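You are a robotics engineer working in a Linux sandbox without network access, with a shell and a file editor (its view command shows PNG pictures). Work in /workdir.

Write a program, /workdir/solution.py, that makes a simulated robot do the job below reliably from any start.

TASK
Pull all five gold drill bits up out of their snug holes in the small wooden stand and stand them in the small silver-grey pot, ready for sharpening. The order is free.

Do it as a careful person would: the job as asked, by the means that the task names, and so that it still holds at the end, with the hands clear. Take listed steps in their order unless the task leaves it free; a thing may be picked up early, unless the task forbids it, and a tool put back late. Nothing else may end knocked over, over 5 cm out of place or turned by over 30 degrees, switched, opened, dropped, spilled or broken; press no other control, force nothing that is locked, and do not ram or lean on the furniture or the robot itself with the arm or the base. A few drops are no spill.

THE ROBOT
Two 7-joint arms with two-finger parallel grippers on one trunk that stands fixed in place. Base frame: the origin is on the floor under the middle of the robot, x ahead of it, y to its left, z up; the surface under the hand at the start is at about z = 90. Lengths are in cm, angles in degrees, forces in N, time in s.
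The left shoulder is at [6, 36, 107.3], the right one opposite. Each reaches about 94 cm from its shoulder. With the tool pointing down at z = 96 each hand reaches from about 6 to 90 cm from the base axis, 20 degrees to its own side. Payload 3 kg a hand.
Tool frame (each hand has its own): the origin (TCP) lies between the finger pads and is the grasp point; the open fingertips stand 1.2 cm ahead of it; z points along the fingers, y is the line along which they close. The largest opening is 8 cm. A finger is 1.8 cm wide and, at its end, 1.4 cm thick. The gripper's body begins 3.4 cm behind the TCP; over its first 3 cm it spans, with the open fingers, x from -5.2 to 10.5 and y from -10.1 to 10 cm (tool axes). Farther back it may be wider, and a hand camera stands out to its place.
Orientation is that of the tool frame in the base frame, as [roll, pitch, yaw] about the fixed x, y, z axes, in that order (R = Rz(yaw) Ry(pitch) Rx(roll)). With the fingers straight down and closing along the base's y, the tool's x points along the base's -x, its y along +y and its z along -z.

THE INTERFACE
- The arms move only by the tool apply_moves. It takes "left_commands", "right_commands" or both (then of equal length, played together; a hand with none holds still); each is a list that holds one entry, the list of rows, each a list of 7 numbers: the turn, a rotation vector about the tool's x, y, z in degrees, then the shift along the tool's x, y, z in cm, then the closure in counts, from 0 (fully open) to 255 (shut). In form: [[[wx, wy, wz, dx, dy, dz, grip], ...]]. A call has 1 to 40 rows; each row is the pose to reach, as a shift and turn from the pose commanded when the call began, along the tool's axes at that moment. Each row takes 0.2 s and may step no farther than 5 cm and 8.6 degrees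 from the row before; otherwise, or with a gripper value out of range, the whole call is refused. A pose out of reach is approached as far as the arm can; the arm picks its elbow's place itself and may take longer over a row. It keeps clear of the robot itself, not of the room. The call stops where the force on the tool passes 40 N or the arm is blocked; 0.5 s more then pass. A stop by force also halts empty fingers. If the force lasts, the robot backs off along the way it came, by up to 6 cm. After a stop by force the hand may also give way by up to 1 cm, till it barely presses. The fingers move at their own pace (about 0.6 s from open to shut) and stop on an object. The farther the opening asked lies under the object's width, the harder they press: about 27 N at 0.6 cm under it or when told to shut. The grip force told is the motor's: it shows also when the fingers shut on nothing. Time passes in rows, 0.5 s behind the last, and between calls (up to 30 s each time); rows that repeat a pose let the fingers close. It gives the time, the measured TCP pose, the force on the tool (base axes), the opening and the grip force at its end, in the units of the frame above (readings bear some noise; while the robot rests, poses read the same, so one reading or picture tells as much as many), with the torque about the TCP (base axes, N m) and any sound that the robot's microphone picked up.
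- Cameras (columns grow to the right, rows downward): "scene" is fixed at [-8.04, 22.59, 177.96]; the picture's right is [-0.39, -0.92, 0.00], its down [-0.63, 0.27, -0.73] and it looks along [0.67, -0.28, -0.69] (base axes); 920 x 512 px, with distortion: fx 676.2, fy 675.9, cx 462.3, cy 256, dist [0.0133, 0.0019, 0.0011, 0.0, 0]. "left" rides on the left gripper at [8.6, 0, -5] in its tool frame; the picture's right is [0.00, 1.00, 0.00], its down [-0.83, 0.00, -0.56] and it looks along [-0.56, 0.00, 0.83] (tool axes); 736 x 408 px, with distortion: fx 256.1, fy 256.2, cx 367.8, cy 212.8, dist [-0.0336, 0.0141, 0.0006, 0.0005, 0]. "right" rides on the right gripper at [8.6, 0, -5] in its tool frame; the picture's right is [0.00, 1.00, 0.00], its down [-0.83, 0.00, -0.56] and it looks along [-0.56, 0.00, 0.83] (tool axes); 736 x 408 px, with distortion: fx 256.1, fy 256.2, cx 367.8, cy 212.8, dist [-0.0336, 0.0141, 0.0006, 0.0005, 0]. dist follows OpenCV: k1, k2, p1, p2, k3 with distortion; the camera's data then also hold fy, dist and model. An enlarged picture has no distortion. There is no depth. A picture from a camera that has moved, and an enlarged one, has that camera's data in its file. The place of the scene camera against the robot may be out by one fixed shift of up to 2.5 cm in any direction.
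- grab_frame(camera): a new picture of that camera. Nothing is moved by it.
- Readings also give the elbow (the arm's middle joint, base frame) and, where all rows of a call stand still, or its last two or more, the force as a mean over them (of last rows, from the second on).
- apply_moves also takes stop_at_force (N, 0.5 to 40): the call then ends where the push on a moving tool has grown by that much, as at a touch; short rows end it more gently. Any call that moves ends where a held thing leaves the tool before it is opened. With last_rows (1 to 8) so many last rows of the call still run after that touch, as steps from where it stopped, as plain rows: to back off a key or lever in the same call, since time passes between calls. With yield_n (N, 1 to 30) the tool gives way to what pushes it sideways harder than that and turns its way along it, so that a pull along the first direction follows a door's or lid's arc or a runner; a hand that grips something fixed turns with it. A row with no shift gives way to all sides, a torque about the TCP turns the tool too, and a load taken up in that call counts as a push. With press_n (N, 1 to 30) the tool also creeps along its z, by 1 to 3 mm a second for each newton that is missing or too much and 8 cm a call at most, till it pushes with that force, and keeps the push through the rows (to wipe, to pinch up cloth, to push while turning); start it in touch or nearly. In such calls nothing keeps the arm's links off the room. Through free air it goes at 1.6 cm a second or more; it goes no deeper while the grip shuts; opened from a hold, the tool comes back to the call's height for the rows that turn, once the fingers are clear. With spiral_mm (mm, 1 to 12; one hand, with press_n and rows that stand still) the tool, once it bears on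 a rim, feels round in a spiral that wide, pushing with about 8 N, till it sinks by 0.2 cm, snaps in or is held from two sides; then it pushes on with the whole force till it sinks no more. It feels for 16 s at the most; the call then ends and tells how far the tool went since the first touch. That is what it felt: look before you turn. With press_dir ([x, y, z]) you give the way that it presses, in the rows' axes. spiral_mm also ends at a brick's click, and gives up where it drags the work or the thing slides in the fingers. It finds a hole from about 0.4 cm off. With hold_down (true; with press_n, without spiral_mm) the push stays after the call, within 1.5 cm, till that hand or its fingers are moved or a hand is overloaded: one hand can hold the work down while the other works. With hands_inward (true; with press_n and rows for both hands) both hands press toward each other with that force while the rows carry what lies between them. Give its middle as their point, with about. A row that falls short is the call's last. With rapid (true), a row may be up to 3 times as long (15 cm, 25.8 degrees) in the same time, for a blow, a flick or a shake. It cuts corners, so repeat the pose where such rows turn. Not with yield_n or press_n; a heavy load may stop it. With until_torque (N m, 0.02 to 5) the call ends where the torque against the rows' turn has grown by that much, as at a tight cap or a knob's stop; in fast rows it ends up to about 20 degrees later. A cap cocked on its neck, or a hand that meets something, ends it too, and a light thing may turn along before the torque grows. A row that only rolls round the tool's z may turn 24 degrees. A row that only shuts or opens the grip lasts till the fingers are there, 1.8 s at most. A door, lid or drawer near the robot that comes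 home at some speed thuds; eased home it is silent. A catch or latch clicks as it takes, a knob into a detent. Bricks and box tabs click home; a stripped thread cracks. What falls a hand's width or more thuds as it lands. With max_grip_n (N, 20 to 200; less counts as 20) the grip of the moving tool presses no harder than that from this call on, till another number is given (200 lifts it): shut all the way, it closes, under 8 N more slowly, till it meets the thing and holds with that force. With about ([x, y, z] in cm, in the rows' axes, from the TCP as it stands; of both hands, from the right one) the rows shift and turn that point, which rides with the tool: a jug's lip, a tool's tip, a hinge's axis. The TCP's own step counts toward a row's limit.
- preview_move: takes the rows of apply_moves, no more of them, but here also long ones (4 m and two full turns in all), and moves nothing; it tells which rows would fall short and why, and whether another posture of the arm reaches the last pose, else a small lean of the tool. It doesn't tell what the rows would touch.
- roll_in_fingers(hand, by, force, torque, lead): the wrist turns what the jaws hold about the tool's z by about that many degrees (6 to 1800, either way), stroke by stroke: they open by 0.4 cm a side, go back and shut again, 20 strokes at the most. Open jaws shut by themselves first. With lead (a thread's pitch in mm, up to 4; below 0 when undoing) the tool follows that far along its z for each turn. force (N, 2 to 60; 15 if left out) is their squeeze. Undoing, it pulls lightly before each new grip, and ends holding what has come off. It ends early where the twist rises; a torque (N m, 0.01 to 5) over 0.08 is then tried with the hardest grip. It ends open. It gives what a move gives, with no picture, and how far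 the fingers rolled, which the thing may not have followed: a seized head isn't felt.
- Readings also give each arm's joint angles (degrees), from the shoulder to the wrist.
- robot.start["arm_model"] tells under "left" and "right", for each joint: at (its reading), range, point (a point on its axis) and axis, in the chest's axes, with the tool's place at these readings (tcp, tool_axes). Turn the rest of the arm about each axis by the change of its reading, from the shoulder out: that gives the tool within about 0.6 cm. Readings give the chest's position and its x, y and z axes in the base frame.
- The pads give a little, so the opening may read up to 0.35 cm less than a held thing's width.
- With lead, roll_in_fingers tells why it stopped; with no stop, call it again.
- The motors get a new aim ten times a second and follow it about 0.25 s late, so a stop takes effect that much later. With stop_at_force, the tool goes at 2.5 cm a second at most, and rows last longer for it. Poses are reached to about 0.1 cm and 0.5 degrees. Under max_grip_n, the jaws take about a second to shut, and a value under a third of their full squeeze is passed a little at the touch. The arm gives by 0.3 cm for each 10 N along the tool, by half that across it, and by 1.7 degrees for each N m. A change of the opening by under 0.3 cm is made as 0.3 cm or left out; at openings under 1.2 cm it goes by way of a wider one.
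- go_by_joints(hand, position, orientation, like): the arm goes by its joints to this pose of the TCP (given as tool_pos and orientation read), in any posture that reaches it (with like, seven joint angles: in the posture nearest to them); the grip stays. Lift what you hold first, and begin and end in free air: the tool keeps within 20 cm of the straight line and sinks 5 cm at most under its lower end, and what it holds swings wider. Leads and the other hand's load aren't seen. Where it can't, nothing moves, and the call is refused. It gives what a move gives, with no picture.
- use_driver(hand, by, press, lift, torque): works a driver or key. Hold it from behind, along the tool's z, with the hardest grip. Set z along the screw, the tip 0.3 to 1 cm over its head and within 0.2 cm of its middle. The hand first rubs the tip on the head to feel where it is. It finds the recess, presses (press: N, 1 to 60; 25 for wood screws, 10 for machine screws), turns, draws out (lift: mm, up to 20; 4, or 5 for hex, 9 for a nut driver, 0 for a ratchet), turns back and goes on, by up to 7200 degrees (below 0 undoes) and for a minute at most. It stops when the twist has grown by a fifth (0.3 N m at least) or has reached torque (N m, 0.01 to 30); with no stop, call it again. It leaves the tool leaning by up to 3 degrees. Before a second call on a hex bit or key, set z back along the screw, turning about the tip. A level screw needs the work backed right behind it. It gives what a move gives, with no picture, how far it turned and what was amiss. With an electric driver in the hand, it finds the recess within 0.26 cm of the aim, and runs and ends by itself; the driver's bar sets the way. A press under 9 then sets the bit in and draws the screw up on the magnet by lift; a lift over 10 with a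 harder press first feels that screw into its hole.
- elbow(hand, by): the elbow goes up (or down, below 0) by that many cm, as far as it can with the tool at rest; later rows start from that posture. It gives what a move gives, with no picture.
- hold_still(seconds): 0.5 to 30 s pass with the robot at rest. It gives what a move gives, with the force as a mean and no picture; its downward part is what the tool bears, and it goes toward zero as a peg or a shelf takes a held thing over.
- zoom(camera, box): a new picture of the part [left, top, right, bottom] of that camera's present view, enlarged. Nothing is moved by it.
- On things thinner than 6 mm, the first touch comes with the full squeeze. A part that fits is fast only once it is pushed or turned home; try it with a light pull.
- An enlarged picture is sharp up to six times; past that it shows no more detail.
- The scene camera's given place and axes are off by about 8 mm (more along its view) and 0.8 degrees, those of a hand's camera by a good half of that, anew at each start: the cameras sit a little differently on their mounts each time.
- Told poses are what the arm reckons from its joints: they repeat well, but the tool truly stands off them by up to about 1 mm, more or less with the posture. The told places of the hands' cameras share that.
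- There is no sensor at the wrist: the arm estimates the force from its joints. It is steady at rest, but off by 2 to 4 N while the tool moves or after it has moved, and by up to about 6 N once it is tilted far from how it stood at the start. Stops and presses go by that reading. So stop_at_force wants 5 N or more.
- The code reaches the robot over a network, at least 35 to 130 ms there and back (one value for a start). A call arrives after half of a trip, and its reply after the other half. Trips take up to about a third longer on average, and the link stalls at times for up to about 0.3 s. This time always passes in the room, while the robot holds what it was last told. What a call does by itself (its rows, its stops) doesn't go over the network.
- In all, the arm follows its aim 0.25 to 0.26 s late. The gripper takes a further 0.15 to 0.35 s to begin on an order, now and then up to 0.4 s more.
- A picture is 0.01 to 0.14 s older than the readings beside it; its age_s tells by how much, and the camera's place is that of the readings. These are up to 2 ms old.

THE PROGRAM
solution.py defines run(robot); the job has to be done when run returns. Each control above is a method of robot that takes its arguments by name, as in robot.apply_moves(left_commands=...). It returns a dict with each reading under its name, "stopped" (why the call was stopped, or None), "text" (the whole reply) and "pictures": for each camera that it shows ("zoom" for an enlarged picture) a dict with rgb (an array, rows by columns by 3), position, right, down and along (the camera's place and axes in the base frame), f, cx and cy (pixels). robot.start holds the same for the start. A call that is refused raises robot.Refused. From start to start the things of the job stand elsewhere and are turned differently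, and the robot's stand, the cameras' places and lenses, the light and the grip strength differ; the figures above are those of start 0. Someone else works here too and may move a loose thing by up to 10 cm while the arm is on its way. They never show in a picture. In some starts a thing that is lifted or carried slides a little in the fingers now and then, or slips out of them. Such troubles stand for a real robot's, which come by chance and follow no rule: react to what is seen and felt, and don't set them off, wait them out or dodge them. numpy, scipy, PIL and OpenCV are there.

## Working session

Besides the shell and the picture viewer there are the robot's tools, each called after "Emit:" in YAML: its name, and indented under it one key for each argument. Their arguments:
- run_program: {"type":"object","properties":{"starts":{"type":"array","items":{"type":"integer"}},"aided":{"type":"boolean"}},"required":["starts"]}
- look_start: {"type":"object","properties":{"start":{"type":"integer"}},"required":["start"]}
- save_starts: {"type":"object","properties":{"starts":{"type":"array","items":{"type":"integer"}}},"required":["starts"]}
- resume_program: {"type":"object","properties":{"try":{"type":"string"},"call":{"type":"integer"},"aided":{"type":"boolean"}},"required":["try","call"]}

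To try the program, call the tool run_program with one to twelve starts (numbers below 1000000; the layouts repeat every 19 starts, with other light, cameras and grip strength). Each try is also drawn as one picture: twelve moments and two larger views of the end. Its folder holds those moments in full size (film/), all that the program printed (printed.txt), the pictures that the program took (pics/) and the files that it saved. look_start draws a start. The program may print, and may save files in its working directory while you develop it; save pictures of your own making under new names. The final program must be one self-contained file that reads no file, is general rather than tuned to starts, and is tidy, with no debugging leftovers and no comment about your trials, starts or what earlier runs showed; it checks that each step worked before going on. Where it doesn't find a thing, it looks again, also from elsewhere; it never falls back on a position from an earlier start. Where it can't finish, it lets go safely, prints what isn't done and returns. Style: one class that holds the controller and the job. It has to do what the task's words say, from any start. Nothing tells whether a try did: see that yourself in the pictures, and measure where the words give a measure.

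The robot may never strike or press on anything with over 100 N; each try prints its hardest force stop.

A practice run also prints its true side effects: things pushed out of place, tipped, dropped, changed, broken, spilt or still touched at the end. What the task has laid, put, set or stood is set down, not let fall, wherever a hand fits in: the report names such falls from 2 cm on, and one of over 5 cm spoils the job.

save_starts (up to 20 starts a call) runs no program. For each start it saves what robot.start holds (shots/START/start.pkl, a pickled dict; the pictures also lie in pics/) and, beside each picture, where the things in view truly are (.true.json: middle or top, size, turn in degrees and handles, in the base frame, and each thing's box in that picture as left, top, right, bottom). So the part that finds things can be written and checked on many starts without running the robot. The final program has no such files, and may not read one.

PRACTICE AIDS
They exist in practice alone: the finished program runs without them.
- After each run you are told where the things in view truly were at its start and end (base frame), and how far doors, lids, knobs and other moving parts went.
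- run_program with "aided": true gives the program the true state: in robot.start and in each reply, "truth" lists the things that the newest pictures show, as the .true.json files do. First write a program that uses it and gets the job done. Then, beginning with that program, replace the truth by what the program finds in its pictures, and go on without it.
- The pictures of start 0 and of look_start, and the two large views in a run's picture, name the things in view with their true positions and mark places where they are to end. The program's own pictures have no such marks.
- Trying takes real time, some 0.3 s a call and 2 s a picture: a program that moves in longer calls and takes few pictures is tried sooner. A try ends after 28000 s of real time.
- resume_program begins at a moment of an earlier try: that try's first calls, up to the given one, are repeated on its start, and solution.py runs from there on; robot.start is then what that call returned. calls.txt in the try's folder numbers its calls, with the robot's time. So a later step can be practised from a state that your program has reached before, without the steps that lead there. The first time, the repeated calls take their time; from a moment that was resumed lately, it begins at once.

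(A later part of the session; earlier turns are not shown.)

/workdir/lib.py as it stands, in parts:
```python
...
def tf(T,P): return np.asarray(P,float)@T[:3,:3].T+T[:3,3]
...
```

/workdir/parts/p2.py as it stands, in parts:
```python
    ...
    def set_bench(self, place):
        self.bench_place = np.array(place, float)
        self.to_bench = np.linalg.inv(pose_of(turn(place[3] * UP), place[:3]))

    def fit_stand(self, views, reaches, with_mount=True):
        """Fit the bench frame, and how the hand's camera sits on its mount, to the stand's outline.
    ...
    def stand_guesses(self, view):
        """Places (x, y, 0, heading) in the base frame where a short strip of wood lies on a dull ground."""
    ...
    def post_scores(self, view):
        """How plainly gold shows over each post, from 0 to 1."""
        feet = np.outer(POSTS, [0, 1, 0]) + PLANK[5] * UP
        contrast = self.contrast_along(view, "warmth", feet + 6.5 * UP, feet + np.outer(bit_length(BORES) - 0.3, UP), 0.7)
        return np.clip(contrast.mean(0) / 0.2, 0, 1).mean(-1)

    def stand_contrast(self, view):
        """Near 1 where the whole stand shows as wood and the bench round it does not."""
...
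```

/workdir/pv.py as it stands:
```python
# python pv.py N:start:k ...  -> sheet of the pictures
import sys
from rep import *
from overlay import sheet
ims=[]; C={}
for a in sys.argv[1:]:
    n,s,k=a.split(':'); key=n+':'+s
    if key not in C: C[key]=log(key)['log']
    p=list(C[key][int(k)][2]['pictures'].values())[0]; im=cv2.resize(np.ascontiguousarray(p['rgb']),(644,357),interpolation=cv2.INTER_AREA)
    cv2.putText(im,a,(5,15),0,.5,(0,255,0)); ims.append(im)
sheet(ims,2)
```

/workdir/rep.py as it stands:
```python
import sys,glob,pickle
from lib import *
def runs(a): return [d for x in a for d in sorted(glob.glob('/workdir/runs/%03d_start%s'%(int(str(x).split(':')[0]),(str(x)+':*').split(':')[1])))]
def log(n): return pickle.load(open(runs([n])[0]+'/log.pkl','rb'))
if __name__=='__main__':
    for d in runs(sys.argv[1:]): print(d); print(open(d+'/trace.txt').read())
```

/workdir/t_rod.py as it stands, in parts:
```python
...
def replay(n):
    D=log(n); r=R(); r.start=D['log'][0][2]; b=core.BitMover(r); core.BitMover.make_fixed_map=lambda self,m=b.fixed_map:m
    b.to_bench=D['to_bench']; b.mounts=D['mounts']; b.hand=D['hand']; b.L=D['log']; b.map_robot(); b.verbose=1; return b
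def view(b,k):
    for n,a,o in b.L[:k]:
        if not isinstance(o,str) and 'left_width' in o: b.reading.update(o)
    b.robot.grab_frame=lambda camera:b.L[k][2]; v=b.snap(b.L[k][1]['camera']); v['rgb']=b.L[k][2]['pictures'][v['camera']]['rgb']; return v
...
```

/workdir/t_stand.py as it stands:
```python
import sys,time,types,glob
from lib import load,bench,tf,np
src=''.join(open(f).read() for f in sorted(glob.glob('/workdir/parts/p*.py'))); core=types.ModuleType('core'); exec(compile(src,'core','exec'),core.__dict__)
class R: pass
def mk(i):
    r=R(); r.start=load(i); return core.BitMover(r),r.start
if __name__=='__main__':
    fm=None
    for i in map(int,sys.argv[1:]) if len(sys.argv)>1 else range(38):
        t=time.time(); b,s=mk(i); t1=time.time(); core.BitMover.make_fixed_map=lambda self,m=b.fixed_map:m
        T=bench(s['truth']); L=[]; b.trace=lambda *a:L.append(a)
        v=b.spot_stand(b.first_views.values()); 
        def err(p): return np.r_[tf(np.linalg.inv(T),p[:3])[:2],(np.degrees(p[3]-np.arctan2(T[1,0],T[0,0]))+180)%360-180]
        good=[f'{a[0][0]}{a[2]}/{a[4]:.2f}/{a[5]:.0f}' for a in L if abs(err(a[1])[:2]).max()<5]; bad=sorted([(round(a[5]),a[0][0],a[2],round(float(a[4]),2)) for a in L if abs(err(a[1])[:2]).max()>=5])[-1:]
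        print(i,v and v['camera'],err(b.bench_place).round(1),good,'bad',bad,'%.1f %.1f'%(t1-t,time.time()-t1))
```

Emit:
run_program:
  starts: [43,48,44,45,46,47]
  aided: true

```text
start 43: the program ran to its end; ended at 417 s after 225 calls; force stops 0; side effects: none; picture: runs/025_start43/film.png
truly, at the start (base frame, cm): drill bit middle [61.5, 72.9, 97.5], turned -45.0 degrees; brush pot middle [56.7, 57.9, 94.3], turned 95.0 degrees; drill bit middle [59.4, 75.0, 97.1], turned -45.0 degrees; drill bit middle [57.2, 77.1, 96.7], turned -45.0 degrees; drill bit middle [55.1, 79.2, 96.3], turned -45.0 degrees; drill bit middle [53.0, 81.3, 95.9], turned -45.0 degrees; chuck guard middle [54.6, 33.6, 127.3], turned to 0.0 degrees (shut 0.0, open 100.0); drill press chuck middle [56.6, 35.4, 125.9], turned to 0.0 degrees (shut 0.0, open 360.0); sisal buffing wheel middle [29.0, 62.9, 106.0], turned to 0.0 degrees (shut 0.0, open 360.0); tapper slider middle [84.9, 2.9, 115.6], slid to 0.04 (shut 0.0, open 4.1); drilled steel plate middle [61.5, 7.8, 90.5], turned -48.0 degrees; tapper crank middle [88.7, 0.4, 120.0], turned to 0.0 degrees (shut 0.0, open 360.0); plain steel plate middle [26.1, 44.6, 90.5], turned -48.0 degrees
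truly, at the end (base frame, cm): drill bit middle [57.1, 59.3, 97.1], turned 93.0 degrees; brush pot middle [56.7, 57.9, 94.3], turned 95.0 degrees; drill bit middle [55.3, 57.3, 96.7], turned -125.0 degrees; drill bit middle [50.9, 77.0, 90.4], turned -123.0 degrees; drill bit middle [58.2, 57.6, 95.9], turned -59.0 degrees; drill bit middle [55.7, 59.1, 95.5], turned -108.0 degrees; drill press chuck middle [56.6, 35.4, 125.9], turned to 0.0 degrees (shut 0.0, open 360.0); tapper slider middle [84.9, 2.9, 115.6], slid to 0.04 (shut 0.0, open 4.1); sisal buffing wheel middle [29.0, 62.9, 106.0], turned to 0.0 degrees (shut 0.0, open 360.0); drilled steel plate middle [61.5, 7.8, 90.5], turned -48.0 degrees; tapper crank middle [88.7, 0.4, 120.0], turned to 0.0 degrees (shut 0.0, open 360.0)
truly, parts that move: chuck guard turns from 0 (shut) to 100 (open) degrees: 0 at the start, 0 to 0 on the way, 0 at the end; drill press chuck turns from 0 (shut) to 360 (open) degrees: 0 at the start, 0 to 0 on the way, 0 at the end; sisal buffing wheel turns from 0 (shut) to 360 (open) degrees: 0 at the start, 0 to 0 on the way, 0 at the end; tapper slider slides from 0 (shut) to 41 (open) mm: 0.4 at the start, 0.4 to 0.4 on the way, 0.4 at the end; tapper crank turns from 0 (shut) to 360 (open) degrees: 0 at the start, 0 to 0 on the way, 0 at the end; drill press speed dial turns from 0 (shut) to 120 (open) degrees: 0 at the start, 0 to 0 on the way, 0 at the end; tapper spindle slides from 0 (shut) to 12 (open) mm: 0 at the start, 0 to 0 on the way, 0 at the end; drill press quill slides from -1 (shut) to 62 (open) mm: -0 at the start, -0 to -0 on the way, -0 at the end
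Trouble: a bit slipped out of the fingers
Trouble: the hand finds no room to take a bit to the pot
Trouble: the hand finds no room to take a bit to the pot
Trouble: the hand finds no room to take a bit to the pot
Trouble: the hand finds no room to take a bit to the pot
Trouble: the hand finds no room to take a bit to the pot
Trouble: the hand finds no room to take a bit to the pot
Trouble: the hand finds no room to take a bit to the pot
Trouble: the hand finds no room to take a bit to the pot
Not done: the 8 mm bit is left where it is (bench).
t=416 cpu=110 calls=226

start 48: the program ran to its end; ended at 559 s after 281 calls; force stops 4, the hardest at 84 N; side effects: none; picture: runs/025_start48/film.png
truly, at the start (base frame, cm): drill bit middle [75.7, 65.8, 97.5], turned -45.0 degrees; brush pot middle [52.3, 25.7, 94.3], turned 132.0 degrees; drill bit middle [73.5, 67.9, 97.1], turned -45.0 degrees; drill bit middle [71.4, 70.0, 96.7], turned -45.0 degrees; drill bit middle [69.3, 72.1, 96.3], turned -45.0 degrees; drill bit middle [67.2, 74.2, 95.9], turned -45.0 degrees; sisal buffing wheel middle [43.1, 55.9, 106.0], turned to 0.0 degrees (shut 0.0, open 360.0); chuck guard middle [68.8, 26.5, 127.3], turned to 0.0 degrees (shut 0.0, open 100.0); door knob middle [30.4, 44.5, 92.4], turned -45.0 degrees; drill press chuck middle [70.7, 28.3, 125.9], turned to 0.0 degrees (shut 0.0, open 360.0); plain steel plate middle [40.3, 37.5, 90.5], turned -48.0 degrees
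truly, at the end (base frame, cm): drill bit middle [51.9, 25.5, 97.1], turned -16.0 degrees; brush pot middle [52.3, 25.7, 94.3], turned 132.0 degrees; drill bit middle [65.0, 45.5, 90.4], turned 100.0 degrees; drill bit middle [51.6, 26.9, 96.1], turned -153.0 degrees; drill bit middle [52.4, 23.8, 95.9], turned 12.0 degrees; drill bit middle [50.8, 24.9, 95.5], turned -117.0 degrees; drill press chuck middle [70.7, 28.3, 125.9], turned to 0.0 degrees (shut 0.0, open 360.0); chuck guard middle [68.8, 26.5, 127.3], turned to 0.0 degrees (shut 0.0, open 100.0); sisal buffing wheel middle [43.1, 55.9, 106.0], turned to 0.0 degrees (shut 0.0, open 360.0); plain steel plate middle [40.3, 37.5, 90.5], turned -48.0 degrees; door knob middle [30.4, 44.5, 92.4], turned -45.0 degrees
truly, parts that move: sisal buffing wheel turns from 0 (shut) to 360 (open) degrees: 0 at the start, 0 to 0 on the way, 0 at the end; chuck guard turns from 0 (shut) to 100 (open) degrees: 0 at the start, 0 to 0 on the way, 0 at the end; drill press chuck turns from 0 (shut) to 360 (open) degrees: 0 at the start, 0 to 0 on the way, 0 at the end; drill press quill slides from -1 (shut) to 62 (open) mm: -0 at the start, -0 to -0 on the way, -0 at the end; buffing machine switch turns from 0 (shut) to 50 (open) degrees: -0 at the start, -0 to -0 on the way, -0 at the end
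Trouble: a bit slipped out of the fingers
Trouble: a bit slipped out of the fingers
Trouble: a bit slipped out of the fingers
Trouble: the arm was stopped on its way: stopped (left hand): the force on the tool passed its limit at 58 N (the readings are from after the stop); the commanded pose is now the measured one
Trouble: the fingers did not get the bit
Trouble: the arm was stopped on its way: stopped (left hand): the force on the tool passed its limit at 84 N (the readings are from after the stop); the commanded pose is now the measured one
Trouble: the fingers did not get the bit
Trouble: the fingers did not get the bit
Trouble: the arm was stopped on its way: stopped (left hand): the force on the tool passed its limit at 40 N (the readings are from after the stop); the commanded pose is now the measured one
Trouble: the arm was stopped on its way: stopped (left hand): the force on the tool passed its limit at 66 N (the readings are from after the stop); the commanded pose is now the measured one
Trouble: the fingers did not get the bit
Not done: the 9 mm bit was not found again.
t=559 cpu=134 calls=282

start 44: the program ran to its end; ended at 314 s after 154 calls; force stops 0; side effects: none; picture: runs/025_start44/film.png
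truly, at the start (base frame, cm): drill bit middle [75.0, -22.0, 97.5], turned -90.0 degrees; brush pot middle [62.1, -12.0, 94.3], turned -162.0 degrees; drill bit middle [75.0, -19.0, 97.1], turned -90.0 degrees; drill bit middle [75.0, -16.0, 96.7], turned -90.0 degrees; drill bit middle [75.0, -13.0, 96.3], turned -90.0 degrees; drill bit middle [75.0, -10.0, 95.9], turned -90.0 degrees; chuck guard middle [42.4, -44.9, 127.3], turned to 0.0 degrees (shut 0.0, open 100.0); drill press chuck middle [45.0, -45.0, 125.9], turned to 0.0 degrees (shut 0.0, open 360.0); drill press quill middle [45.0, -45.0, 136.0], slid to -0.0 (shut -0.1, open 6.2); cotton buffing wheel middle [45.0, 36.0, 106.0], turned to 0.0 degrees (shut 0.0, open 360.0); sisal buffing wheel middle [45.0, -6.0, 106.0], turned to 0.0 degrees (shut 0.0, open 360.0); compound box middle [70.0, 17.0, 92.0], turned -82.0 degrees; buffing machine switch middle [36.4, 15.0, 95.2], turned to -0.0 degrees (shut 0.0, open 50.0); plain steel plate middle [30.0, -17.0, 90.5], turned -93.0 degrees; door knob middle [28.0, -5.0, 92.4], turned -90.0 degrees
truly, at the end (base frame, cm): drill bit middle [63.6, -11.7, 97.1], turned -14.0 degrees; brush pot middle [62.1, -12.0, 94.3], turned -162.0 degrees; drill bit middle [61.2, -13.2, 96.7], turned 22.0 degrees; drill bit middle [65.5, -11.0, 90.4], turned -16.0 degrees; drill bit middle [62.1, -10.2, 95.9], turned -83.0 degrees; drill bit middle [63.1, -13.1, 95.5], turned -22.0 degrees; sisal buffing wheel middle [45.0, -6.0, 106.0], turned to 0.0 degrees (shut 0.0, open 360.0); cotton buffing wheel middle [45.0, 36.0, 106.0], turned to 0.0 degrees (shut 0.0, open 360.0); drill press chuck middle [45.0, -45.0, 125.9], turned to 0.0 degrees (shut 0.0, open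 360.0); chuck guard middle [42.4, -44.9, 127.3], turned to 0.0 degrees (shut 0.0, open 100.0); drill press quill middle [45.0, -45.0, 136.0], slid to -0.0 (shut -0.1, open 6.2); compound box middle [70.0, 17.0, 92.0], turned -82.0 degrees
truly, parts that move: chuck guard turns from 0 (shut) to 100 (open) degrees: 0 at the start, 0 to 0 on the way, 0 at the end; drill press chuck turns from 0 (shut) to 360 (open) degrees: 0 at the start, 0 to 0 on the way, 0 at the end; drill press quill slides from -1 (shut) to 62 (open) mm: -0 at the start, -0 to -0 on the way, -0 at the end; cotton buffing wheel turns from 0 (shut) to 360 (open) degrees: 0 at the start, 0 to 0 on the way, 0 at the end; sisal buffing wheel turns from 0 (shut) to 360 (open) degrees: 0 at the start, 0 to 0 on the way, 0 at the end; buffing machine switch turns from 0 (shut) to 50 (open) degrees: -0 at the start, -0 to -0 on the way, -0 at the end; wire wheel turns from 0 (shut) to 360 (open) degrees: 0 at the start, 0 to 0 on the way, 0 at the end
Trouble: a bit slipped out of the fingers
Trouble: a bit slipped out of the fingers
Trouble: the hand finds no room to take a bit to the pot
Trouble: the hand finds no room to take a bit to the pot
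Trouble: the hand finds no room to take a bit to the pot
Trouble: the hand finds no room to take a bit to the pot
Trouble: the hand finds no room to take a bit to the pot
Trouble: the hand finds no room to take a bit to the pot
Trouble: the hand finds no room to take a bit to the pot
Not done: the 8 mm bit is left where it is (bench).
t=314 cpu=78 calls=155

start 45: the program ran to its end; ended at 374 s after 211 calls; force stops 1, the hardest at 40 N; side effects: bit was dropped, not set down; picture: runs/025_start45/film.png
truly, at the start (base frame, cm): drill bit middle [75.0, 8.0, 97.5], turned -90.0 degrees; brush pot middle [46.8, 13.7, 94.3], turned 53.0 degrees; drill bit middle [75.0, 11.0, 97.1], turned -90.0 degrees; drill bit middle [75.0, 14.0, 96.7], turned -90.0 degrees; drill bit middle [75.0, 17.0, 96.3], turned -90.0 degrees; drill bit middle [75.0, 20.0, 95.9], turned -90.0 degrees; chuck guard middle [42.4, -14.9, 127.3], turned to 0.0 degrees (shut 0.0, open 100.0); drill press chuck middle [45.0, -15.0, 125.9], turned to 0.0 degrees (shut 0.0, open 360.0); sisal buffing wheel middle [45.0, 24.0, 106.0], turned to 0.0 degrees (shut 0.0, open 360.0); buffing machine switch middle [36.4, 45.0, 95.2], turned to -0.0 degrees (shut 0.0, open 50.0); cotton buffing wheel middle [45.0, 66.0, 106.0], turned to 0.0 degrees (shut 0.0, open 360.0); door knob middle [28.0, 25.0, 92.4], turned -90.0 degrees; plain steel plate middle [30.0, 13.0, 90.5], turned -93.0 degrees; compound box middle [70.0, 47.0, 92.0], turned -82.0 degrees
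truly, at the end (base frame, cm): drill bit middle [45.0, 13.2, 97.1], turned 57.0 degrees; brush pot middle [46.8, 13.7, 94.3], turned 53.0 degrees; drill bit middle [45.9, 14.8, 96.7], turned 131.0 degrees; drill bit middle [47.2, 14.5, 96.3], turned 58.0 degrees; drill bit middle [48.4, 14.1, 95.9], turned -90.0 degrees; drill bit middle [45.9, 13.5, 95.2], turned -108.0 degrees; sisal buffing wheel middle [45.0, 24.0, 106.0], turned to 0.0 degrees (shut 0.0, open 360.0); tapper crank middle [43.0, -62.5, 120.0], turned to 0.0 degrees (shut 0.0, open 360.0); drill press chuck middle [45.0, -15.0, 125.9], turned to 0.0 degrees (shut 0.0, open 360.0); chuck guard middle [42.4, -14.9, 127.3], turned to 0.0 degrees (shut 0.0, open 100.0); drill press quill middle [45.0, -15.0, 136.0], slid to -0.0 (shut -0.1, open 6.2); tapper slider middle [42.0, -58.0, 115.6], slid to 0.04 (shut 0.0, open 4.1); tapper spindle middle [43.0, -58.0, 115.1], slid to 0.0 (shut 0.0, open 1.2); plain steel plate middle [30.0, 13.0, 90.5], turned -93.0 degrees; door knob middle [28.0, 25.0, 92.4], turned -90.0 degrees
truly, parts that move: chuck guard turns from 0 (shut) to 100 (open) degrees: 0 at the start, 0 to 0 on the way, 0 at the end; drill press chuck turns from 0 (shut) to 360 (open) degrees: 0 at the start, 0 to 0 on the way, 0 at the end; sisal buffing wheel turns from 0 (shut) to 360 (open) degrees: 0 at the start, 0 to 0 on the way, 0 at the end; buffing machine switch turns from 0 (shut) to 50 (open) degrees: -0 at the start, -0 to -0 on the way, -0 at the end; cotton buffing wheel turns from 0 (shut) to 360 (open) degrees: 0 at the start, 0 to 0 on the way, 0 at the end; tapper slider slides from 0 (shut) to 41 (open) mm: 0.4 at the start, 0.4 to 0.4 on the way, 0.4 at the end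; tapper crank turns from 0 (shut) to 360 (open) degrees: 0 at the start, 0 to 0 on the way, 0 at the end; wire wheel turns from 0 (shut) to 360 (open) degrees: 0 at the start, 0 to 0 on the way, 0 at the end
Trouble: a bit slipped out of the fingers
Trouble: a bit slipped out of the fingers
Trouble: the arm was stopped on its way: stopped (left hand): the force on the tool passed its limit at 40 N (the readings are from after the stop); the commanded pose is now the measured one
Done: all five bits stand in the pot.
t=373 cpu=74 calls=212

start 46: the program ran to its end; ended at 370 s after 204 calls; force stops 1, the hardest at 83 N; side effects: none; picture: runs/025_start46/film.png
truly, at the start (base frame, cm): drill bit middle [75.0, 18.0, 97.5], turned -90.0 degrees; brush pot middle [47.3, 20.5, 94.3], turned -78.0 degrees; drill bit middle [75.0, 21.0, 97.1], turned -90.0 degrees; drill bit middle [75.0, 24.0, 96.7], turned -90.0 degrees; drill bit middle [75.0, 27.0, 96.3], turned -90.0 degrees; drill bit middle [75.0, 30.0, 95.9], turned -90.0 degrees; spray can middle [83.0, -37.0, 100.0], turned -90.0 degrees; oil bottle middle [75.0, -27.0, 98.5], turned -90.0 degrees; sisal buffing wheel middle [45.0, 34.0, 106.0], turned to 0.0 degrees (shut 0.0, open 360.0); drill press chuck middle [45.0, -5.0, 125.9], turned to 0.0 degrees (shut 0.0, open 360.0); chuck guard middle [42.4, -4.9, 127.3], turned to 0.0 degrees (shut 0.0, open 100.0); cotton buffing wheel middle [45.0, 76.0, 106.0], turned to 0.0 degrees (shut 0.0, open 360.0); aluminum strip middle [67.8, -70.6, 90.1], turned -10.0 degrees; compound box middle [70.0, 57.0, 92.0], turned -82.0 degrees
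truly, at the end (base frame, cm): drill bit middle [47.6, 19.0, 96.8], turned -98.0 degrees; brush pot middle [47.3, 20.5, 94.3], turned -78.0 degrees; drill bit middle [46.8, 22.0, 96.7], turned -121.0 degrees; drill bit middle [48.2, 21.2, 96.0], turned 62.0 degrees; drill bit middle [47.1, 19.7, 95.5], turned -92.0 degrees; drill bit middle [46.5, 19.7, 95.2], turned 45.0 degrees; spray can middle [83.0, -37.0, 100.0], turned -90.0 degrees; oil bottle middle [75.0, -27.0, 98.5], turned -90.0 degrees; sisal buffing wheel middle [45.0, 34.0, 106.0], turned to 0.0 degrees (shut 0.0, open 360.0); tapper slider middle [42.0, -48.0, 115.6], slid to 0.04 (shut 0.0, open 4.1); tapper crank middle [43.0, -52.5, 120.0], turned to 0.0 degrees (shut 0.0, open 360.0); drill press chuck middle [45.0, -5.0, 125.9], turned to 0.0 degrees (shut 0.0, open 360.0); chuck guard middle [42.4, -4.9, 127.3], turned to 0.0 degrees (shut 0.0, open 100.0); compound box middle [70.0, 57.0, 92.0], turned -82.0 degrees; aluminum strip middle [67.8, -70.6, 90.1], turned -10.0 degrees
truly, parts that move: sisal buffing wheel turns from 0 (shut) to 360 (open) degrees: 0 at the start, 0 to 0 on the way, 0 at the end; drill press chuck turns from 0 (shut) to 360 (open) degrees: 0 at the start, 0 to 0 on the way, 0 at the end; chuck guard turns from 0 (shut) to 100 (open) degrees: 0 at the start, 0 to 0 on the way, 0 at the end; cotton buffing wheel turns from 0 (shut) to 360 (open) degrees: 0 at the start, 0 to 0 on the way, 0 at the end; tapper slider slides from 0 (shut) to 41 (open) mm: 0.4 at the start, 0.4 to 0.4 on the way, 0.4 at the end; tapper crank turns from 0 (shut) to 360 (open) degrees: 0 at the start, 0 to 0 on the way, 0 at the end; drill press quill slides from -1 (shut) to 62 (open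) mm: -0 at the start, -0 to -0 on the way, -0 at the end; tapper spindle slides from 0 (shut) to 12 (open) mm: 0 at the start, 0 to 0 on the way, 0 at the end
Trouble: the arm was stopped on its way: stopped (left hand): the force on the tool passed its limit at 83 N (the readings are from after the stop); the commanded pose is now the measured one
Trouble: a bit slipped out of the fingers
Done: all five bits stand in the pot.
t=370 cpu=73 calls=205

start 47: the program ran to its end; ended at 413 s after 224 calls; force stops 0; side effects: none; picture: runs/025_start47/film.png
truly, at the start (base frame, cm): drill bit middle [80.0, 23.0, 97.5], turned -90.0 degrees; brush pot middle [42.8, 22.3, 94.3], turned 82.0 degrees; drill bit middle [80.0, 26.0, 97.1], turned -90.0 degrees; drill bit middle [80.0, 29.0, 96.7], turned -90.0 degrees; drill bit middle [80.0, 32.0, 96.3], turned -90.0 degrees; drill bit middle [80.0, 35.0, 95.9], turned -90.0 degrees; chuck guard middle [47.4, 0.1, 127.3], turned to 0.0 degrees (shut 0.0, open 100.0); drill press chuck middle [50.0, 0.0, 125.9], turned to 0.0 degrees (shut 0.0, open 360.0); drill press quill middle [50.0, 0.0, 136.0], slid to -0.0 (shut -0.1, open 6.2); sisal buffing wheel middle [50.0, 39.0, 106.0], turned to 0.0 degrees (shut 0.0, open 360.0); door knob middle [33.0, 40.0, 92.4], turned -90.0 degrees; drilled steel plate middle [34.0, -23.0, 90.5], turned -93.0 degrees; buffing machine switch middle [41.4, 60.0, 95.2], turned to -0.0 degrees (shut 0.0, open 50.0); plain steel plate middle [35.0, 28.0, 90.5], turned -94.0 degrees; tapper slider middle [47.0, -43.0, 115.6], slid to 0.04 (shut 0.0, open 4.1); tapper spindle middle [48.0, -43.0, 115.1], slid to 0.0 (shut 0.0, open 1.2)
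truly, at the end (base frame, cm): drill bit middle [43.1, 23.8, 97.1], turned 171.0 degrees; brush pot middle [42.8, 22.3, 94.3], turned 82.0 degrees; drill bit middle [40.8, 22.5, 96.7], turned -112.0 degrees; drill bit middle [44.0, 22.4, 96.0], turned -144.0 degrees; drill bit middle [41.8, 22.6, 95.6], turned -119.0 degrees; drill bit middle [42.6, 21.2, 95.2], turned -131.0 degrees; drill press chuck middle [50.0, 0.0, 125.9], turned to 0.0 degrees (shut 0.0, open 360.0); drill press quill middle [50.0, 0.0, 136.0], slid to -0.0 (shut -0.1, open 6.2); chuck guard middle [47.4, 0.1, 127.3], turned to 0.0 degrees (shut 0.0, open 100.0); sisal buffing wheel middle [50.0, 39.0, 106.0], turned to 0.0 degrees (shut 0.0, open 360.0); tapper slider middle [47.0, -43.0, 115.6], slid to 0.04 (shut 0.0, open 4.1); tapper spindle middle [48.0, -43.0, 115.1], slid to 0.0 (shut 0.0, open 1.2); tapper crank middle [48.0, -47.5, 120.0], turned to 0.0 degrees (shut 0.0, open 360.0)
truly, parts that move: chuck guard turns from 0 (shut) to 100 (open) degrees: 0 at the start, 0 to 0 on the way, 0 at the end; drill press chuck turns from 0 (shut) to 360 (open) degrees: 0 at the start, 0 to 0 on the way, 0 at the end; drill press quill slides from -1 (shut) to 62 (open) mm: -0 at the start, -0 to -0 on the way, -0 at the end; sisal buffing wheel turns from 0 (shut) to 360 (open) degrees: 0 at the start, 0 to 0 on the way, 0 at the end; buffing machine switch turns from 0 (shut) to 50 (open) degrees: -0 at the start, -0 to -0 on the way, -0 at the end; tapper slider slides from 0 (shut) to 41 (open) mm: 0.4 at the start, 0.4 to 0.4 on the way, 0.4 at the end; tapper spindle slides from 0 (shut) to 12 (open) mm: 0 at the start, 0 to 0 on the way, 0 at the end; tapper crank turns from 0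 (shut) to 360 (open) degrees: 0 at the start, 0 to 0 on the way, 0 at the end
Trouble: a bit slipped out of the fingers
Trouble: a bit could not be stood in the pot
Trouble: a bit slipped out of the fingers
Done: all five bits stand in the pot.
t=413 cpu=96 calls=225
```

```bash
cd /workdir && python sm.py 25:46 25:48 25:45; python rep.py 25:46 | cut -c1-170 | head -60
```

```text
025_start46 err [ 0.02  0.02 -0.  ] -0.19 0:POT[-27.7  -3.5]t0 4:STOP stopped (left hand): the force on the tool passed its limit at 83 N (t 5:STOP stopped in row 3 (left hand): the arm was blocked (forearm on somethin 
  24:grip0.59 28:hold[-0.  -0.   4.4]t0 40:open 
  50:grip0.68 54:hold[ 0.1 -0.   4.6]t0 59:open 
  69:grip0.79 77:tilt{0.8: 90} 112:open 115:touch 
  116:grip0.63 120:hold[-9.1  8.8 12.8]t0 120:tilt{0.8: 1060} 128:hold[-5.5  3.2  0.7]t0 128:tilt{0.8: 12} 129:open 133:tilt{0.8: 23, 0.7: 23, 0.6: 24} 
  140:grip0.88 144:hold[-0.  -0.   5.5]t7 167:open 
  177:grip1.01 182:hold[-0.  -0.   5.8]t9 193:open 196:tilt{1.0: 22}
025_start48 err [-0.08  0.03 -0.  ] -0.16 0:POT[-44.8 -17.8]t0 
  27:grip0.6 32:hold[-0.1  0.1  4.5]t0 44:open 
  55:grip0.7 56:SLIP@105.9 62:open 
  65:grip0.7 71:hold[-0.1  0.   4.7]t0 76:open 
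  88:grip0.81 95:tilt{0.8: 65} 123:open 127:touch 
  128:grip0.65 134:hold[-7.7 -1.3 13. ]t0 134:tilt{0.8: 1012} 139:hold[-4.2  3.   4.2]t0 139:tilt{0.8: 2} 140:open 143:tilt{0.8: 22} 
  150:grip0.83 153:SLIP@110.2 156:tilt{0.9: 90} 163:open 165:STOP stopped (left hand): the force on the tool passed its limit at 58 N (t 169:touch 185:STOP stopped (left hand): the force on the tool passed its limit at 84 N (t 189:touch 204:touch 219:STOP stopped (left hand): the force on the tool passed its limit at 40 N (t 222:STOP stopped (left hand): the force on the tool passed its limit at 66 N (t 226:touch 
  235:grip0.99 242:hold[-0.  -0.   6.1]t0 264:touch 266:open
025_start45 err [ 0.11 -0.   -0.  ] 0.16 0:POT[-28.2  -0.3]t0 
  22:grip0.59 26:hold[-0.   0.1  4.5]t0 38:open 41:tilt{0.6: 24} 
  47:grip0.68 48:SLIP@105.0 54:open 
  57:grip0.65 61:hold[0.  0.  4.6]t0 72:open 
  82:grip0.81 96:STOP stopped (left hand): the force on the tool passed its limit at 40 N (t 143:open 
  146:grip0.89 150:hold[-3.7  0.   3.8]t1 174:open 
  183:grip1.0 188:hold[-4.3  0.1  4. ]t6 199:open 203:tilt{1.0: 15}
/workdir/runs/025_start46
0 0 spot 99.6
1 4 look 0.38 [ -9.95   2.92 117.93]
3 6 spot 15.55
3 6 look 3.97 [-11.32  16.91 106.06]
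4 STOP go_by_joints stopped (left hand): the force on the tool passed its limit at 83 N (the readings are from after the stop); the commanded pose is now the measured one
5 STOP apply_moves stopped in row 3 (left hand): the arm was blocked (forearm on something outside); the commanded pose is now the measured one
5 11 spot 99.6
6 14 look 0.38 [ -5.8    1.92 118.33]
8 15 spot 70.46
8 15 look 0.36 [ -4.2    1.24 110.81]
10 20 stand [75.01 24.02 -0.    0.  ] [ 0.37 -0.11 -0.1   0.   -0.01 -0.  ] [76. 80.]
10 20 look 0.37 [  1.44   3.76 114.23]
12 22 stand [74.95 24.03 -0.   -0.  ] [ 0.29  0.09  0.07  0.01 -0.01  0.  ] [71. 64. 93.]
12 22 look 0.59 [  0.23   2.02 112.36]
15 29 stand [75.02 24.02 -0.   -0.  ] [ 0.2  -0.16 -0.06  0.   -0.01  0.  ] [62. 72. 87. 64.]
15 29 posts [1.99 1.89 1.94 1.95 1.93 0.75 0.41]
15 29 idle 54.67
16 29 look 0.38 [-15.01  -5.03 119.04]
18 33 pot_in [-28.16  -3.68] [-27.68  -3.52] 1.26 [-27.68  -3.52] 1.26
18 33 look 0.5 [-21.9   -4.85 113.22]
20 36 confirm [-27.67  -3.55] [1.26 1.14]
20 36 plan [-0.  -0.   9.7] 0.74 1.1 [ 2.   -1.05  0.15 -0.   -0.55 -0.51]
24 47 grip 1.0 0.59 [-0.8 -0.1  0.8] [  0.02   5.99 100.4 ]
25 50 FORCED MOVE [-27.67  -3.55] [-27.14  -6.47]
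25 50 standing 1.06 [ 1.83 -0.58 -0.23 -0.45 -0.15 -1.62]
28 54 pot_in [-27.14  -6.47] [-26.97  -6.37] 0.08 [-27.66  -3.69] 1.37
29 54 look 0.21 [-19.92   1.25 112.57]
31 56 pot_in [-27.68  -3.68] [-27.73  -3.69] 1.33 [-27.73  -3.68] 1.33
31 56 look 0.27 [-23.69  -4.81 114.14]
33 60 confirm [-27.73  -3.59] [1.33 1.38]
33 60 standing 0.46 [ 1.87 -1.62  0.   -0.65  2.04 -0.34]
35 61 pot_in [-27.73  -3.59] [-27.66  -3.51] 1.49 [-27.66  -3.51] 1.49
39 68 pot_in [-27.73  -3.59] [-27.59  -3.36] 1.23 [-27.6   -3.36] 1.23
39 68 down 0.0 -0.01 [-0.4 -0.7  1.6]
41 73 look 0.08 [-25.05  -1.55 113.48]
43 75 pot_in [-27.73  -3.59] [-27.71  -3.56] 1.39 [-27.7   -3.56] 1.38
43 75 look 0.24 [-21.05  -4.26 112.84]
45 77 pot_in [-27.73  -3.59] [-27.79  -3.54] 1.38 [-27.79  -3.54] 1.38
45 77 potted [0.82] [-26.41  -4.58]
45 77 plan [-0.  -0.  10.2] 0.82 0.99 [ 1.58  1.21 -0.18  0.17  2.96 -0.3 ]
50 88 grip 1.0 0.68 [ 0.6 -2.5  1. ] [  0.01   3.06 101.03]
51 91 standing 0.98 [ 1.62  1.17  0.    0.    2.96 -0.5 ]
54 95 pot_in [-27.76  -3.54] [-27.71  -3.57] 1.28 [-27.71  -3.57] 1.28
58 103 pot_in [-27.76  -3.54] [-27.68  -3.43] 1.07 [-27.7   -3.43] 1.14
58 103 down 0.0 0.03 [-0.2 -0.9  0.2]
60 108 look 0.11 [-27.18   3.15 114.76]
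62 109 pot_in [-27.76  -3.54] [-27.77  -3.59] 1.19 [-27.77  -3.59] 1.19
62 109 look 0.25 [-23.98   3.66 113.  ]
64 112 pot_in [-27.76  -3.54] [-27.69  -3.64] 1.37 [-27.69  -3.64] 1.37
64 112 potted [0.88 0.84] [-26.43  -2.65 -26.39  -4.64]
64 112 plan [-0. -0. 11.] 0.83 0.93 [-0.66 -1.88  0.5  -0.3  -1.24 -3.46]
69 125 grip 1.0 0.79 [-1.1 -3.9 -0.2] [ -0.04  -0.05 101.86]
72 131 FORCED DROP at [-10.43  -1.61 116.97]
75 136 look 0.28 [ -6.58   0.48 112.4 ]
77 138 look 2.22 [  3.06 -26.04  99.02]
81 143 look 4.38 [ -0.54 -27.75 107.48]
84 147 look 0.49 [  2.94 -15.61 104.87]
87 151 look 0.34 [  2.    15.73 111.52]
90 155 look 4.25 [-39.53  -1.54 102.64]
```

```bash
cd /workdir && python pv.py 25:46:3 25:46:8 && grep -h " spot " runs/02[1-5]*/trace.txt | awk '$1>0{print $4}' | sort -n | tr '\n' ' '; echo; grep -h " spot " runs/02[1-5]*/trace.txt | awk '$1==0{print $4}' | sort -n | tr '\n' ' '
```

```text
15.55 23.72 30.12 42.69 44.14 44.74 45.76 47.51 47.81 48.76 54.64 55.55 57.5 58.11 63.04 65.85 67.6 68.78 70.46 71.83 74.46 77.63 78.13 78.49 78.76 79.35 80.14 81.01 83.92 84.08 85.82 88.68 97.48 99.6 101.6 103.27 
39.41 43.67 45.25 48.76 48.76 52.19 56.26 57.25 61.72 61.72 61.99 67.54 69.24 70.01 71.35 73.21 74.06 76.46 78.99 79.97 81.0 82.26 82.26 87.06 87.06 88.32 88.32 89.53 89.53 91.94 91.94 99.6 
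```

View /tmp/a.png

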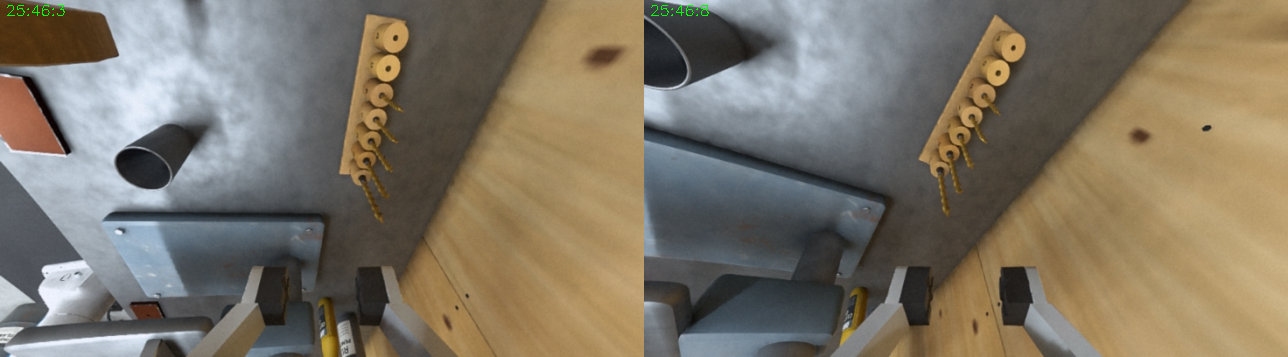

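```bash
cd /workdir && cat > t_spot.py <<'EOF'
from t_rod import *
b=replay(sys.argv[1]); b.mounts={k:np.zeros(6) for k in b.mounts}; true=np.linalg.inv(b.to_bench); print('true',true[:3,3],np.arctan2(true[1,0],true[0,0]))
v=view(b,int(sys.argv[2]))
for g in b.stand_guesses(v):
    b.set_bench(g); a=b.fit_stand([v],(10,6,4,3),with_mount=False)[0]
    print(g.round(2),b.bench_place.round(2),a,np.sort(b.post_scores(v))[-5:].mean(),b.stand_contrast(v))
EOF
python t_spot.py 25:46 3
```

```text
true [75.02 24.02 -0.  ] -0.003333369952777528
[75.5 22.   0.   0. ] [75.24 21.54 -0.    0.01] 35 0.014910747 0.6341731070549979
[ 80.53 -55.82   0.     0.35] [ 81.82 -63.98   0.     0.2 ] 54 0.0 0.23783312535257012
[ 77.28 -33.9    0.     0.26] [ 77.28 -40.25  -0.     0.19] 57 0.109652 0.6659142482306382
[126.5  -50.     0.     4.71] [128.81 -53.77   0.     4.42] 12 0.049963202 0.0
```

```bash
cd /workdir && python rep.py 25:48 | cut -c1-190 | awk '$1>=146 && $1<=230' | grep -v pot_in
```

```text
150 312 grip 1.0 0.83 [0.4 0.1 0.3] [  0.11  -2.91 102.58]
151 314 FORCED MOVE [-44.86 -17.95] [-49.62 -25.93]
151 314 standing 1.17 [ 0.65 -1.61  0.2  -0.29  1.49 -0.65]
153 STOP go_by_joints stopped (left hand): the held thing left the tool; the commanded pose is now the measured one
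154 320 look 0.13 [-23.98  -4.17 110.99]
156 322 look 0.18 [-23.03 -12.71 107.85]
158 324 look 0.35 [-18.97  -8.86 109.2 ]
160 327 look 0.47 [-19.41 -14.31 109.87]
162 330 loose [-26.76  -9.2   90.47 -16.5  -16.69  90.43] [0.85 0.9  0.91] [0.89 0.97 0.95] [1.11]
162 330 plan [-1.2   0.    0.75] 17.72 41.18 [-2.04 -0.16  0.2   0.38 -1.48 -0.48]
162 330 plan [1.2  0.   0.75] 17.9 54.05 [-1.81 -0.57 -0.07  1.97  1.11  3.97]
165 STOP go_by_joints stopped (left hand): the force on the tool passed its limit at 58 N (the readings are from after the stop); the commanded pose is now the measured one
166 342 plan [-1.2   0.    0.75] 17.54 41.77 [-1.69 -0.63  0.14 -0.52 -1.3   0.08]
166 342 plan [1.2  0.   0.75] 17.93 57.47 [-0.93 -1.25  3.54  2.45  2.5  -0.14]
169 351 grip 0.0 2.21 [-1.   1.1  0.9] [-25.58  -9.64  99.6 ]
172 355 look 0.58 [-20.19  -4.71 111.31]
174 357 look 0.15 [-19.64  -5.16 105.81]
176 359 look 0.42 [-23.08 -12.88 107.65]
179 365 look 0.42 [-22.59  -9.99 108.37]
182 370 loose [-26.83  -9.3   90.49 -16.49 -16.67  90.41] [0.88 0.89 0.94] [0.97 0.92 0.67] [1.09]
182 370 plan [-1.2   0.    0.74] 22.48 38.37 [-1.61 -0.14 -0.31 -0.51 -1.49  0.92]
182 370 plan [1.2  0.   0.74] 21.52 67.17 [-0.09  1.58  0.64  3.43  0.75  2.22]
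185 STOP go_by_joints stopped (left hand): the force on the tool passed its limit at 84 N (the readings are from after the stop); the commanded pose is now the measured one
186 383 plan [-1.2   0.    0.74] 22.29 41.18 [-1.75 -0.31 -0.02  0.58 -1.27  1.34]
186 383 plan [1.2  0.   0.74] 21.34 69.76 [-1.75 -1.96 -2.63  2.66  2.38  3.18]
189 392 grip 0.0 2.21 [-2.5  2.8 -0.2] [-25.8   -9.84  99.36]
192 396 look 0.47 [-25.7  -8.4 109.7]
194 398 look 0.19 [-19.8   -6.55 107.31]
197 402 look 0.35 [-17.62 -11.38 107.38]
199 404 look 0.65 [-16.91 -10.93 109.24]
201 409 loose [-26.84  -9.21  90.51 -16.51 -16.61  90.38] [0.88 0.89 0.91] [0.87 0.86 0.95] [1.11]
201 409 plan [-1.2   0.    0.74] 19.3 38.36 [-1.87 -0.09 -0.17 -0.05 -1.53  1.08]
201 409 plan [1.2  0.   0.74] 18.97 258.44 [-1.07 -0.01  0.63 -1.51  2.   -0.29]
204 421 grip 0.0 2.21 [-2.5  1.6 -0.2] [-25.87  -9.8   99.17]
207 425 look 0.54 [-22.85  -1.93 109.61]
209 426 look 0.21 [-15.57  -3.09 106.48]
211 429 look 0.35 [-14.48  -8.51 108.64]
213 432 look 0.6 [-18.11 -14.3  109.25]
216 438 loose [-26.79  -9.25  90.44 -16.48 -16.66  90.47] [0.89 0.91 0.92] [0.43 0.91 0.97] [1.08]
216 438 plan [-1.2   0.    0.75] 20.07 40.01 [-2.24 -0.92 -0.1   0.49 -1.17  0.81]
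216 438 plan [1.2  0.   0.75] 19.74 67.93 [-1.56 -2.14  3.92 -0.85  2.26  2.6 ]
219 STOP go_by_joints stopped (left hand): the force on the tool passed its limit at 40 N (the readings are from after the stop); the commanded pose is now the measured one
220 451 plan [-1.2   0.    0.75] 19.77 38.49 [-1.58 -0.44  0.09 -0.57 -1.3   0.53]
220 451 plan [1.2  0.   0.75] 19.91 53.31 [-1.09 -1.4   3.61  2.85  2.45  0.21]
222 STOP go_by_joints stopped (left hand): the force on the tool passed its limit at 66 N (the readings are from after the stop); the commanded pose is now the measured one
223 462 plan [-1.2   0.    0.75] 19.76 41.06 [-2.03 -0.01  0.14  0.09 -1.56 -0.4 ]
223 462 plan [1.2  0.   0.75] 19.96 70.5 [ 0.53 -0.65 -1.17  2.82  2.1   0.28]
226 471 grip 0.0 2.21 [-1.4  2.   0.8] [-25.54  -9.73  99.49]
229 475 plan [-0.  -0.  12.6] 1.84 1.39 [ 0.44 -1.76 -0.2  -0.44  1.44 -0.19]
```

```bash
cd /workdir && python - <<'EOF'
from rep import *
D=log('25:48'); L=D['log']; TB=D['to_bench']
for k in list(range(150,171))+list(range(181,191))+list(range(216,228)):
    n,a,o=L[k]
    if isinstance(o,str): print(k,n,'REF',o[:100]); continue
    if n=='grab_frame':
        print(k,[(min(t['size']),tf(TB,t['centre']).round(1).tolist(),t['tilt']) for t in o['truth'] if t['name']=='drill bit' and min(t['size'])==.9]); continue
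    Rm=TB[:3,:3]@Ro.from_euler('xyz',o['left_orientation'],degrees=True).as_matrix()
    print(k,n[:5],tf(TB,o['left_tool_pos']).round(1),'z',Rm[:,2].round(2),'x',Rm[:,0].round(2),o['left_force'],o['left_width'],(o.get('stopped') or '')[:80], tf(TB,a['position']).round(1) if 'position' in a else '')
EOF
```

```text
150 apply [  0.1  -2.9 102.6] z [ 0.14 -0.4  -0.91] x [-0.3   0.86 -0.42] [0.4, 0.1, 0.3] 0.83  
151 apply [ -0.   -3.  110.1] z [ 0.14 -0.4  -0.91] x [-0.3   0.86 -0.42] [0.6, 0.5, -0.8] 0.83  
152 go_by [ -3.1   0.9 117.2] z [ 0.13 -0.43 -0.89] x [-0.74  0.56 -0.38] [1.4, 1.5, 0.3] 0.83  [ -3.1   0.9 117.2]
153 go_by [-23.7  -9.2 110.3] z [-0.07 -0.12 -0.99] x [-0.68  0.74 -0.04] [-0.7, 0.9, 0.0] 0.0 stopped (left hand): the held thing left the tool; the commanded pose is now the [-23.7  -9.2 110.2]
154 apply [-23.8  -7.1 112.4] z [-0.07 -0.12 -0.99] x [-0.67  0.74 -0.04] [-0.5, 0.2, -0.7] 0.0  
155 go_by [-23.9  -4.2 111. ] z [-0.1   0.06 -0.99] x [-0.46  0.88  0.1 ] [0.0, -0.1, 0.8] 0.0  [-24.   -4.2 111. ]
156 [(0.9, [-21.7, -12.9, 90.4], 90)]
157 go_by [-23.1 -12.8 107.9] z [-0.05 -0.05 -1.  ] x [-0.31  0.95 -0.03] [0.0, 0.4, -0.4] 0.0  [-23.  -12.7 107.9]
158 [(0.9, [-21.7, -12.9, 90.4], 90)]
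159 go_by [-18.9  -8.8 109.2] z [-0.1  -0.05 -0.99] x [ 0.61  0.79 -0.1 ] [-0.3, 0.0, 0.8] 0.0  [-19.   -8.9 109.2]
160 [(0.9, [-21.7, -12.9, 90.4], 90)]
161 go_by [-19.4 -14.4 109.9] z [-0.13 -0.44 -0.89] x [ 0.99 -0.   -0.14] [0.2, 0.8, 0.0] 0.0  [-19.4 -14.3 109.9]
162 [(0.9, [-21.7, -12.9, 90.4], 90)]
163 apply [-19.4 -14.4 109.9] z [-0.13 -0.44 -0.89] x [ 0.99 -0.   -0.14] [0.3, 1.3, 0.2] 2.21  
164 go_by [-16.8  -7.6 104.3] z [-0.01 -0.24 -0.97] x [ 0.96 -0.27  0.06] [-0.2, 0.5, 0.3] 2.21  [-16.8  -7.6 104.3]
165 go_by [-23.9  -9.4 100.5] z [-0.03 -0.08 -1.  ] x [ 0.84 -0.53  0.02] [-0.8, 0.7, -0.6] 2.21 stopped (left hand): the force on the tool passed its limit at 58 N (the reading [-25.8  -9.9  99.7]
166 apply [-23.9  -7.3 102.7] z [-0.03 -0.08 -1.  ] x [ 0.85 -0.53  0.02] [0.9, 0.4, 0.2] 2.21  
167 apply [-23.9  -7.3 102.6] z [-0.03 -0.08 -1.  ] x [ 0.85 -0.53  0.02] [0.7, 0.4, 0.1] 2.21  
168 go_by [-25.5  -9.6  99.7] z [-0.03 -0.06 -1.  ] x [ 0.81 -0.59  0.01] [-3.1, 10.8, -0.1] 2.21  [-25.8  -9.9  99.7]
169 apply [-25.6  -9.6  99.6] z [-0.03 -0.07 -1.  ] x [ 0.81 -0.59  0.01] [-1.0, 1.1, 0.9] 2.21 stopped in row 1 (left hand): the force on the tool changed by as much as was as 
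170 apply [-25.6  -9.6  99.6] z [-0.03 -0.06 -1.  ] x [ 0.81 -0.59  0.01] [-0.8, 1.1, 0.9] 2.21  
181 go_by [-22.6 -10.  108.4] z [-0.04 -0.04 -1.  ] x [-0.84 -0.53  0.05] [0.2, 0.1, 0.5] 2.21  [-22.6 -10.  108.4]
182 [(0.9, [-21.7, -12.9, 90.4], 90)]
183 apply [-22.6 -10.  108.4] z [-0.04 -0.04 -1.  ] x [-0.85 -0.53  0.05] [0.3, 0.2, 0.3] 2.21  
184 go_by [-22.1  -7.9 105.9] z [-0.03 -0.07 -1.  ] x [-0.94  0.35  0.  ] [0.0, 0.5, 0.9] 2.21  [-22.   -7.8 105.9]
185 go_by [-24.2  -9.1 101.9] z [-0.03 -0.05 -1.  ] x [-0.86  0.51  0.  ] [0.2, -0.2, 0.1] 2.21 stopped (left hand): the force on the tool passed its limit at 84 N (the reading [-25.8 -10.   99.7]
186 apply [-24.3  -6.9 104. ] z [-0.03 -0.05 -1.  ] x [-0.87  0.5   0.  ] [0.3, 0.2, 0.1] 2.21  
187 apply [-24.2  -7.  104. ] z [-0.03 -0.05 -1.  ] x [-0.87  0.5   0.  ] [0.3, 0.5, 0.5] 2.21  
188 go_by [-25.7  -9.7  99.7] z [-0.03 -0.05 -1.  ] x [-0.81  0.58 -0.  ] [-3.4, 9.2, 0.4] 2.21  [-25.8 -10.   99.7]
189 apply [-25.8  -9.8  99.4] z [-0.03 -0.05 -1.  ] x [-0.81  0.59 -0.01] [-2.5, 2.8, -0.2] 2.21 stopped in row 1 (left hand): the force on the tool changed by as much as was as 
190 apply [-25.8  -9.8  99.4] z [-0.03 -0.05 -1.  ] x [-0.81  0.58 -0.01] [-3.2, 5.8, 1.0] 2.21  
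216 [(0.9, [-21.7, -12.9, 90.4], 90)]
217 apply [-18.1 -14.3 109.3] z [-0.01 -0.16 -0.99] x [ 0.49  0.86 -0.14] [0.4, 0.6, 0.8] 2.21  
218 go_by [-20.6  -7.2 106.8] z [ 0.12 -0.03 -0.99] x [ 0.97 -0.23  0.12] [0.8, 0.5, -0.6] 2.21  [-20.6  -7.1 106.8]
219 go_by [-23.7  -8.7 102.3] z [ 0.02 -0.05 -1.  ] x [ 0.88 -0.47  0.04] [-1.0, 2.0, 0.9] 2.21 stopped (left hand): the force on the tool passed its limit at 40 N (the reading [-25.8  -9.9  99.7]
220 apply [-23.7  -6.7 104.4] z [ 0.02 -0.04 -1.  ] x [ 0.88 -0.47  0.04] [1.8, -0.2, 0.4] 2.21  
221 apply [-23.7  -6.7 104.3] z [ 0.02 -0.04 -1.  ] x [ 0.88 -0.47  0.04] [1.4, 0.1, 0.0] 2.21  
222 go_by [-25.4  -9.3 100.2] z [-0.03 -0.04 -1.  ] x [ 0.82 -0.57 -0.  ] [-1.5, 3.1, -0.8] 2.21 stopped (left hand): the force on the tool passed its limit at 66 N (the reading [-25.8  -9.9  99.7]
223 apply [-25.5  -7.2 102.4] z [-0.03 -0.04 -1.  ] x [ 0.82 -0.57  0.  ] [1.1, 0.4, 0.5] 2.21  
224 apply [-25.5  -7.2 102.4] z [-0.03 -0.04 -1.  ] x [ 0.82 -0.57  0.  ] [0.9, 0.3, 0.5] 2.21  
225 go_by [-25.6  -9.6  99.7] z [-0.04 -0.06 -1.  ] x [ 0.81 -0.59  0.01] [-3.8, 8.1, 1.6] 2.21  [-25.8  -9.9  99.7]
226 apply [-25.5  -9.7  99.5] z [-0.04 -0.08 -1.  ] x [ 0.81 -0.59  0.01] [-1.4, 2.0, 0.8] 2.21 stopped in row 1 (left hand): the force on the tool changed by as much as was as 
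227 apply [-25.6  -9.7  99.5] z [-0.04 -0.08 -1.  ] x [ 0.81 -0.59  0.01] [-0.5, 1.3, 0.1] 2.21  
```

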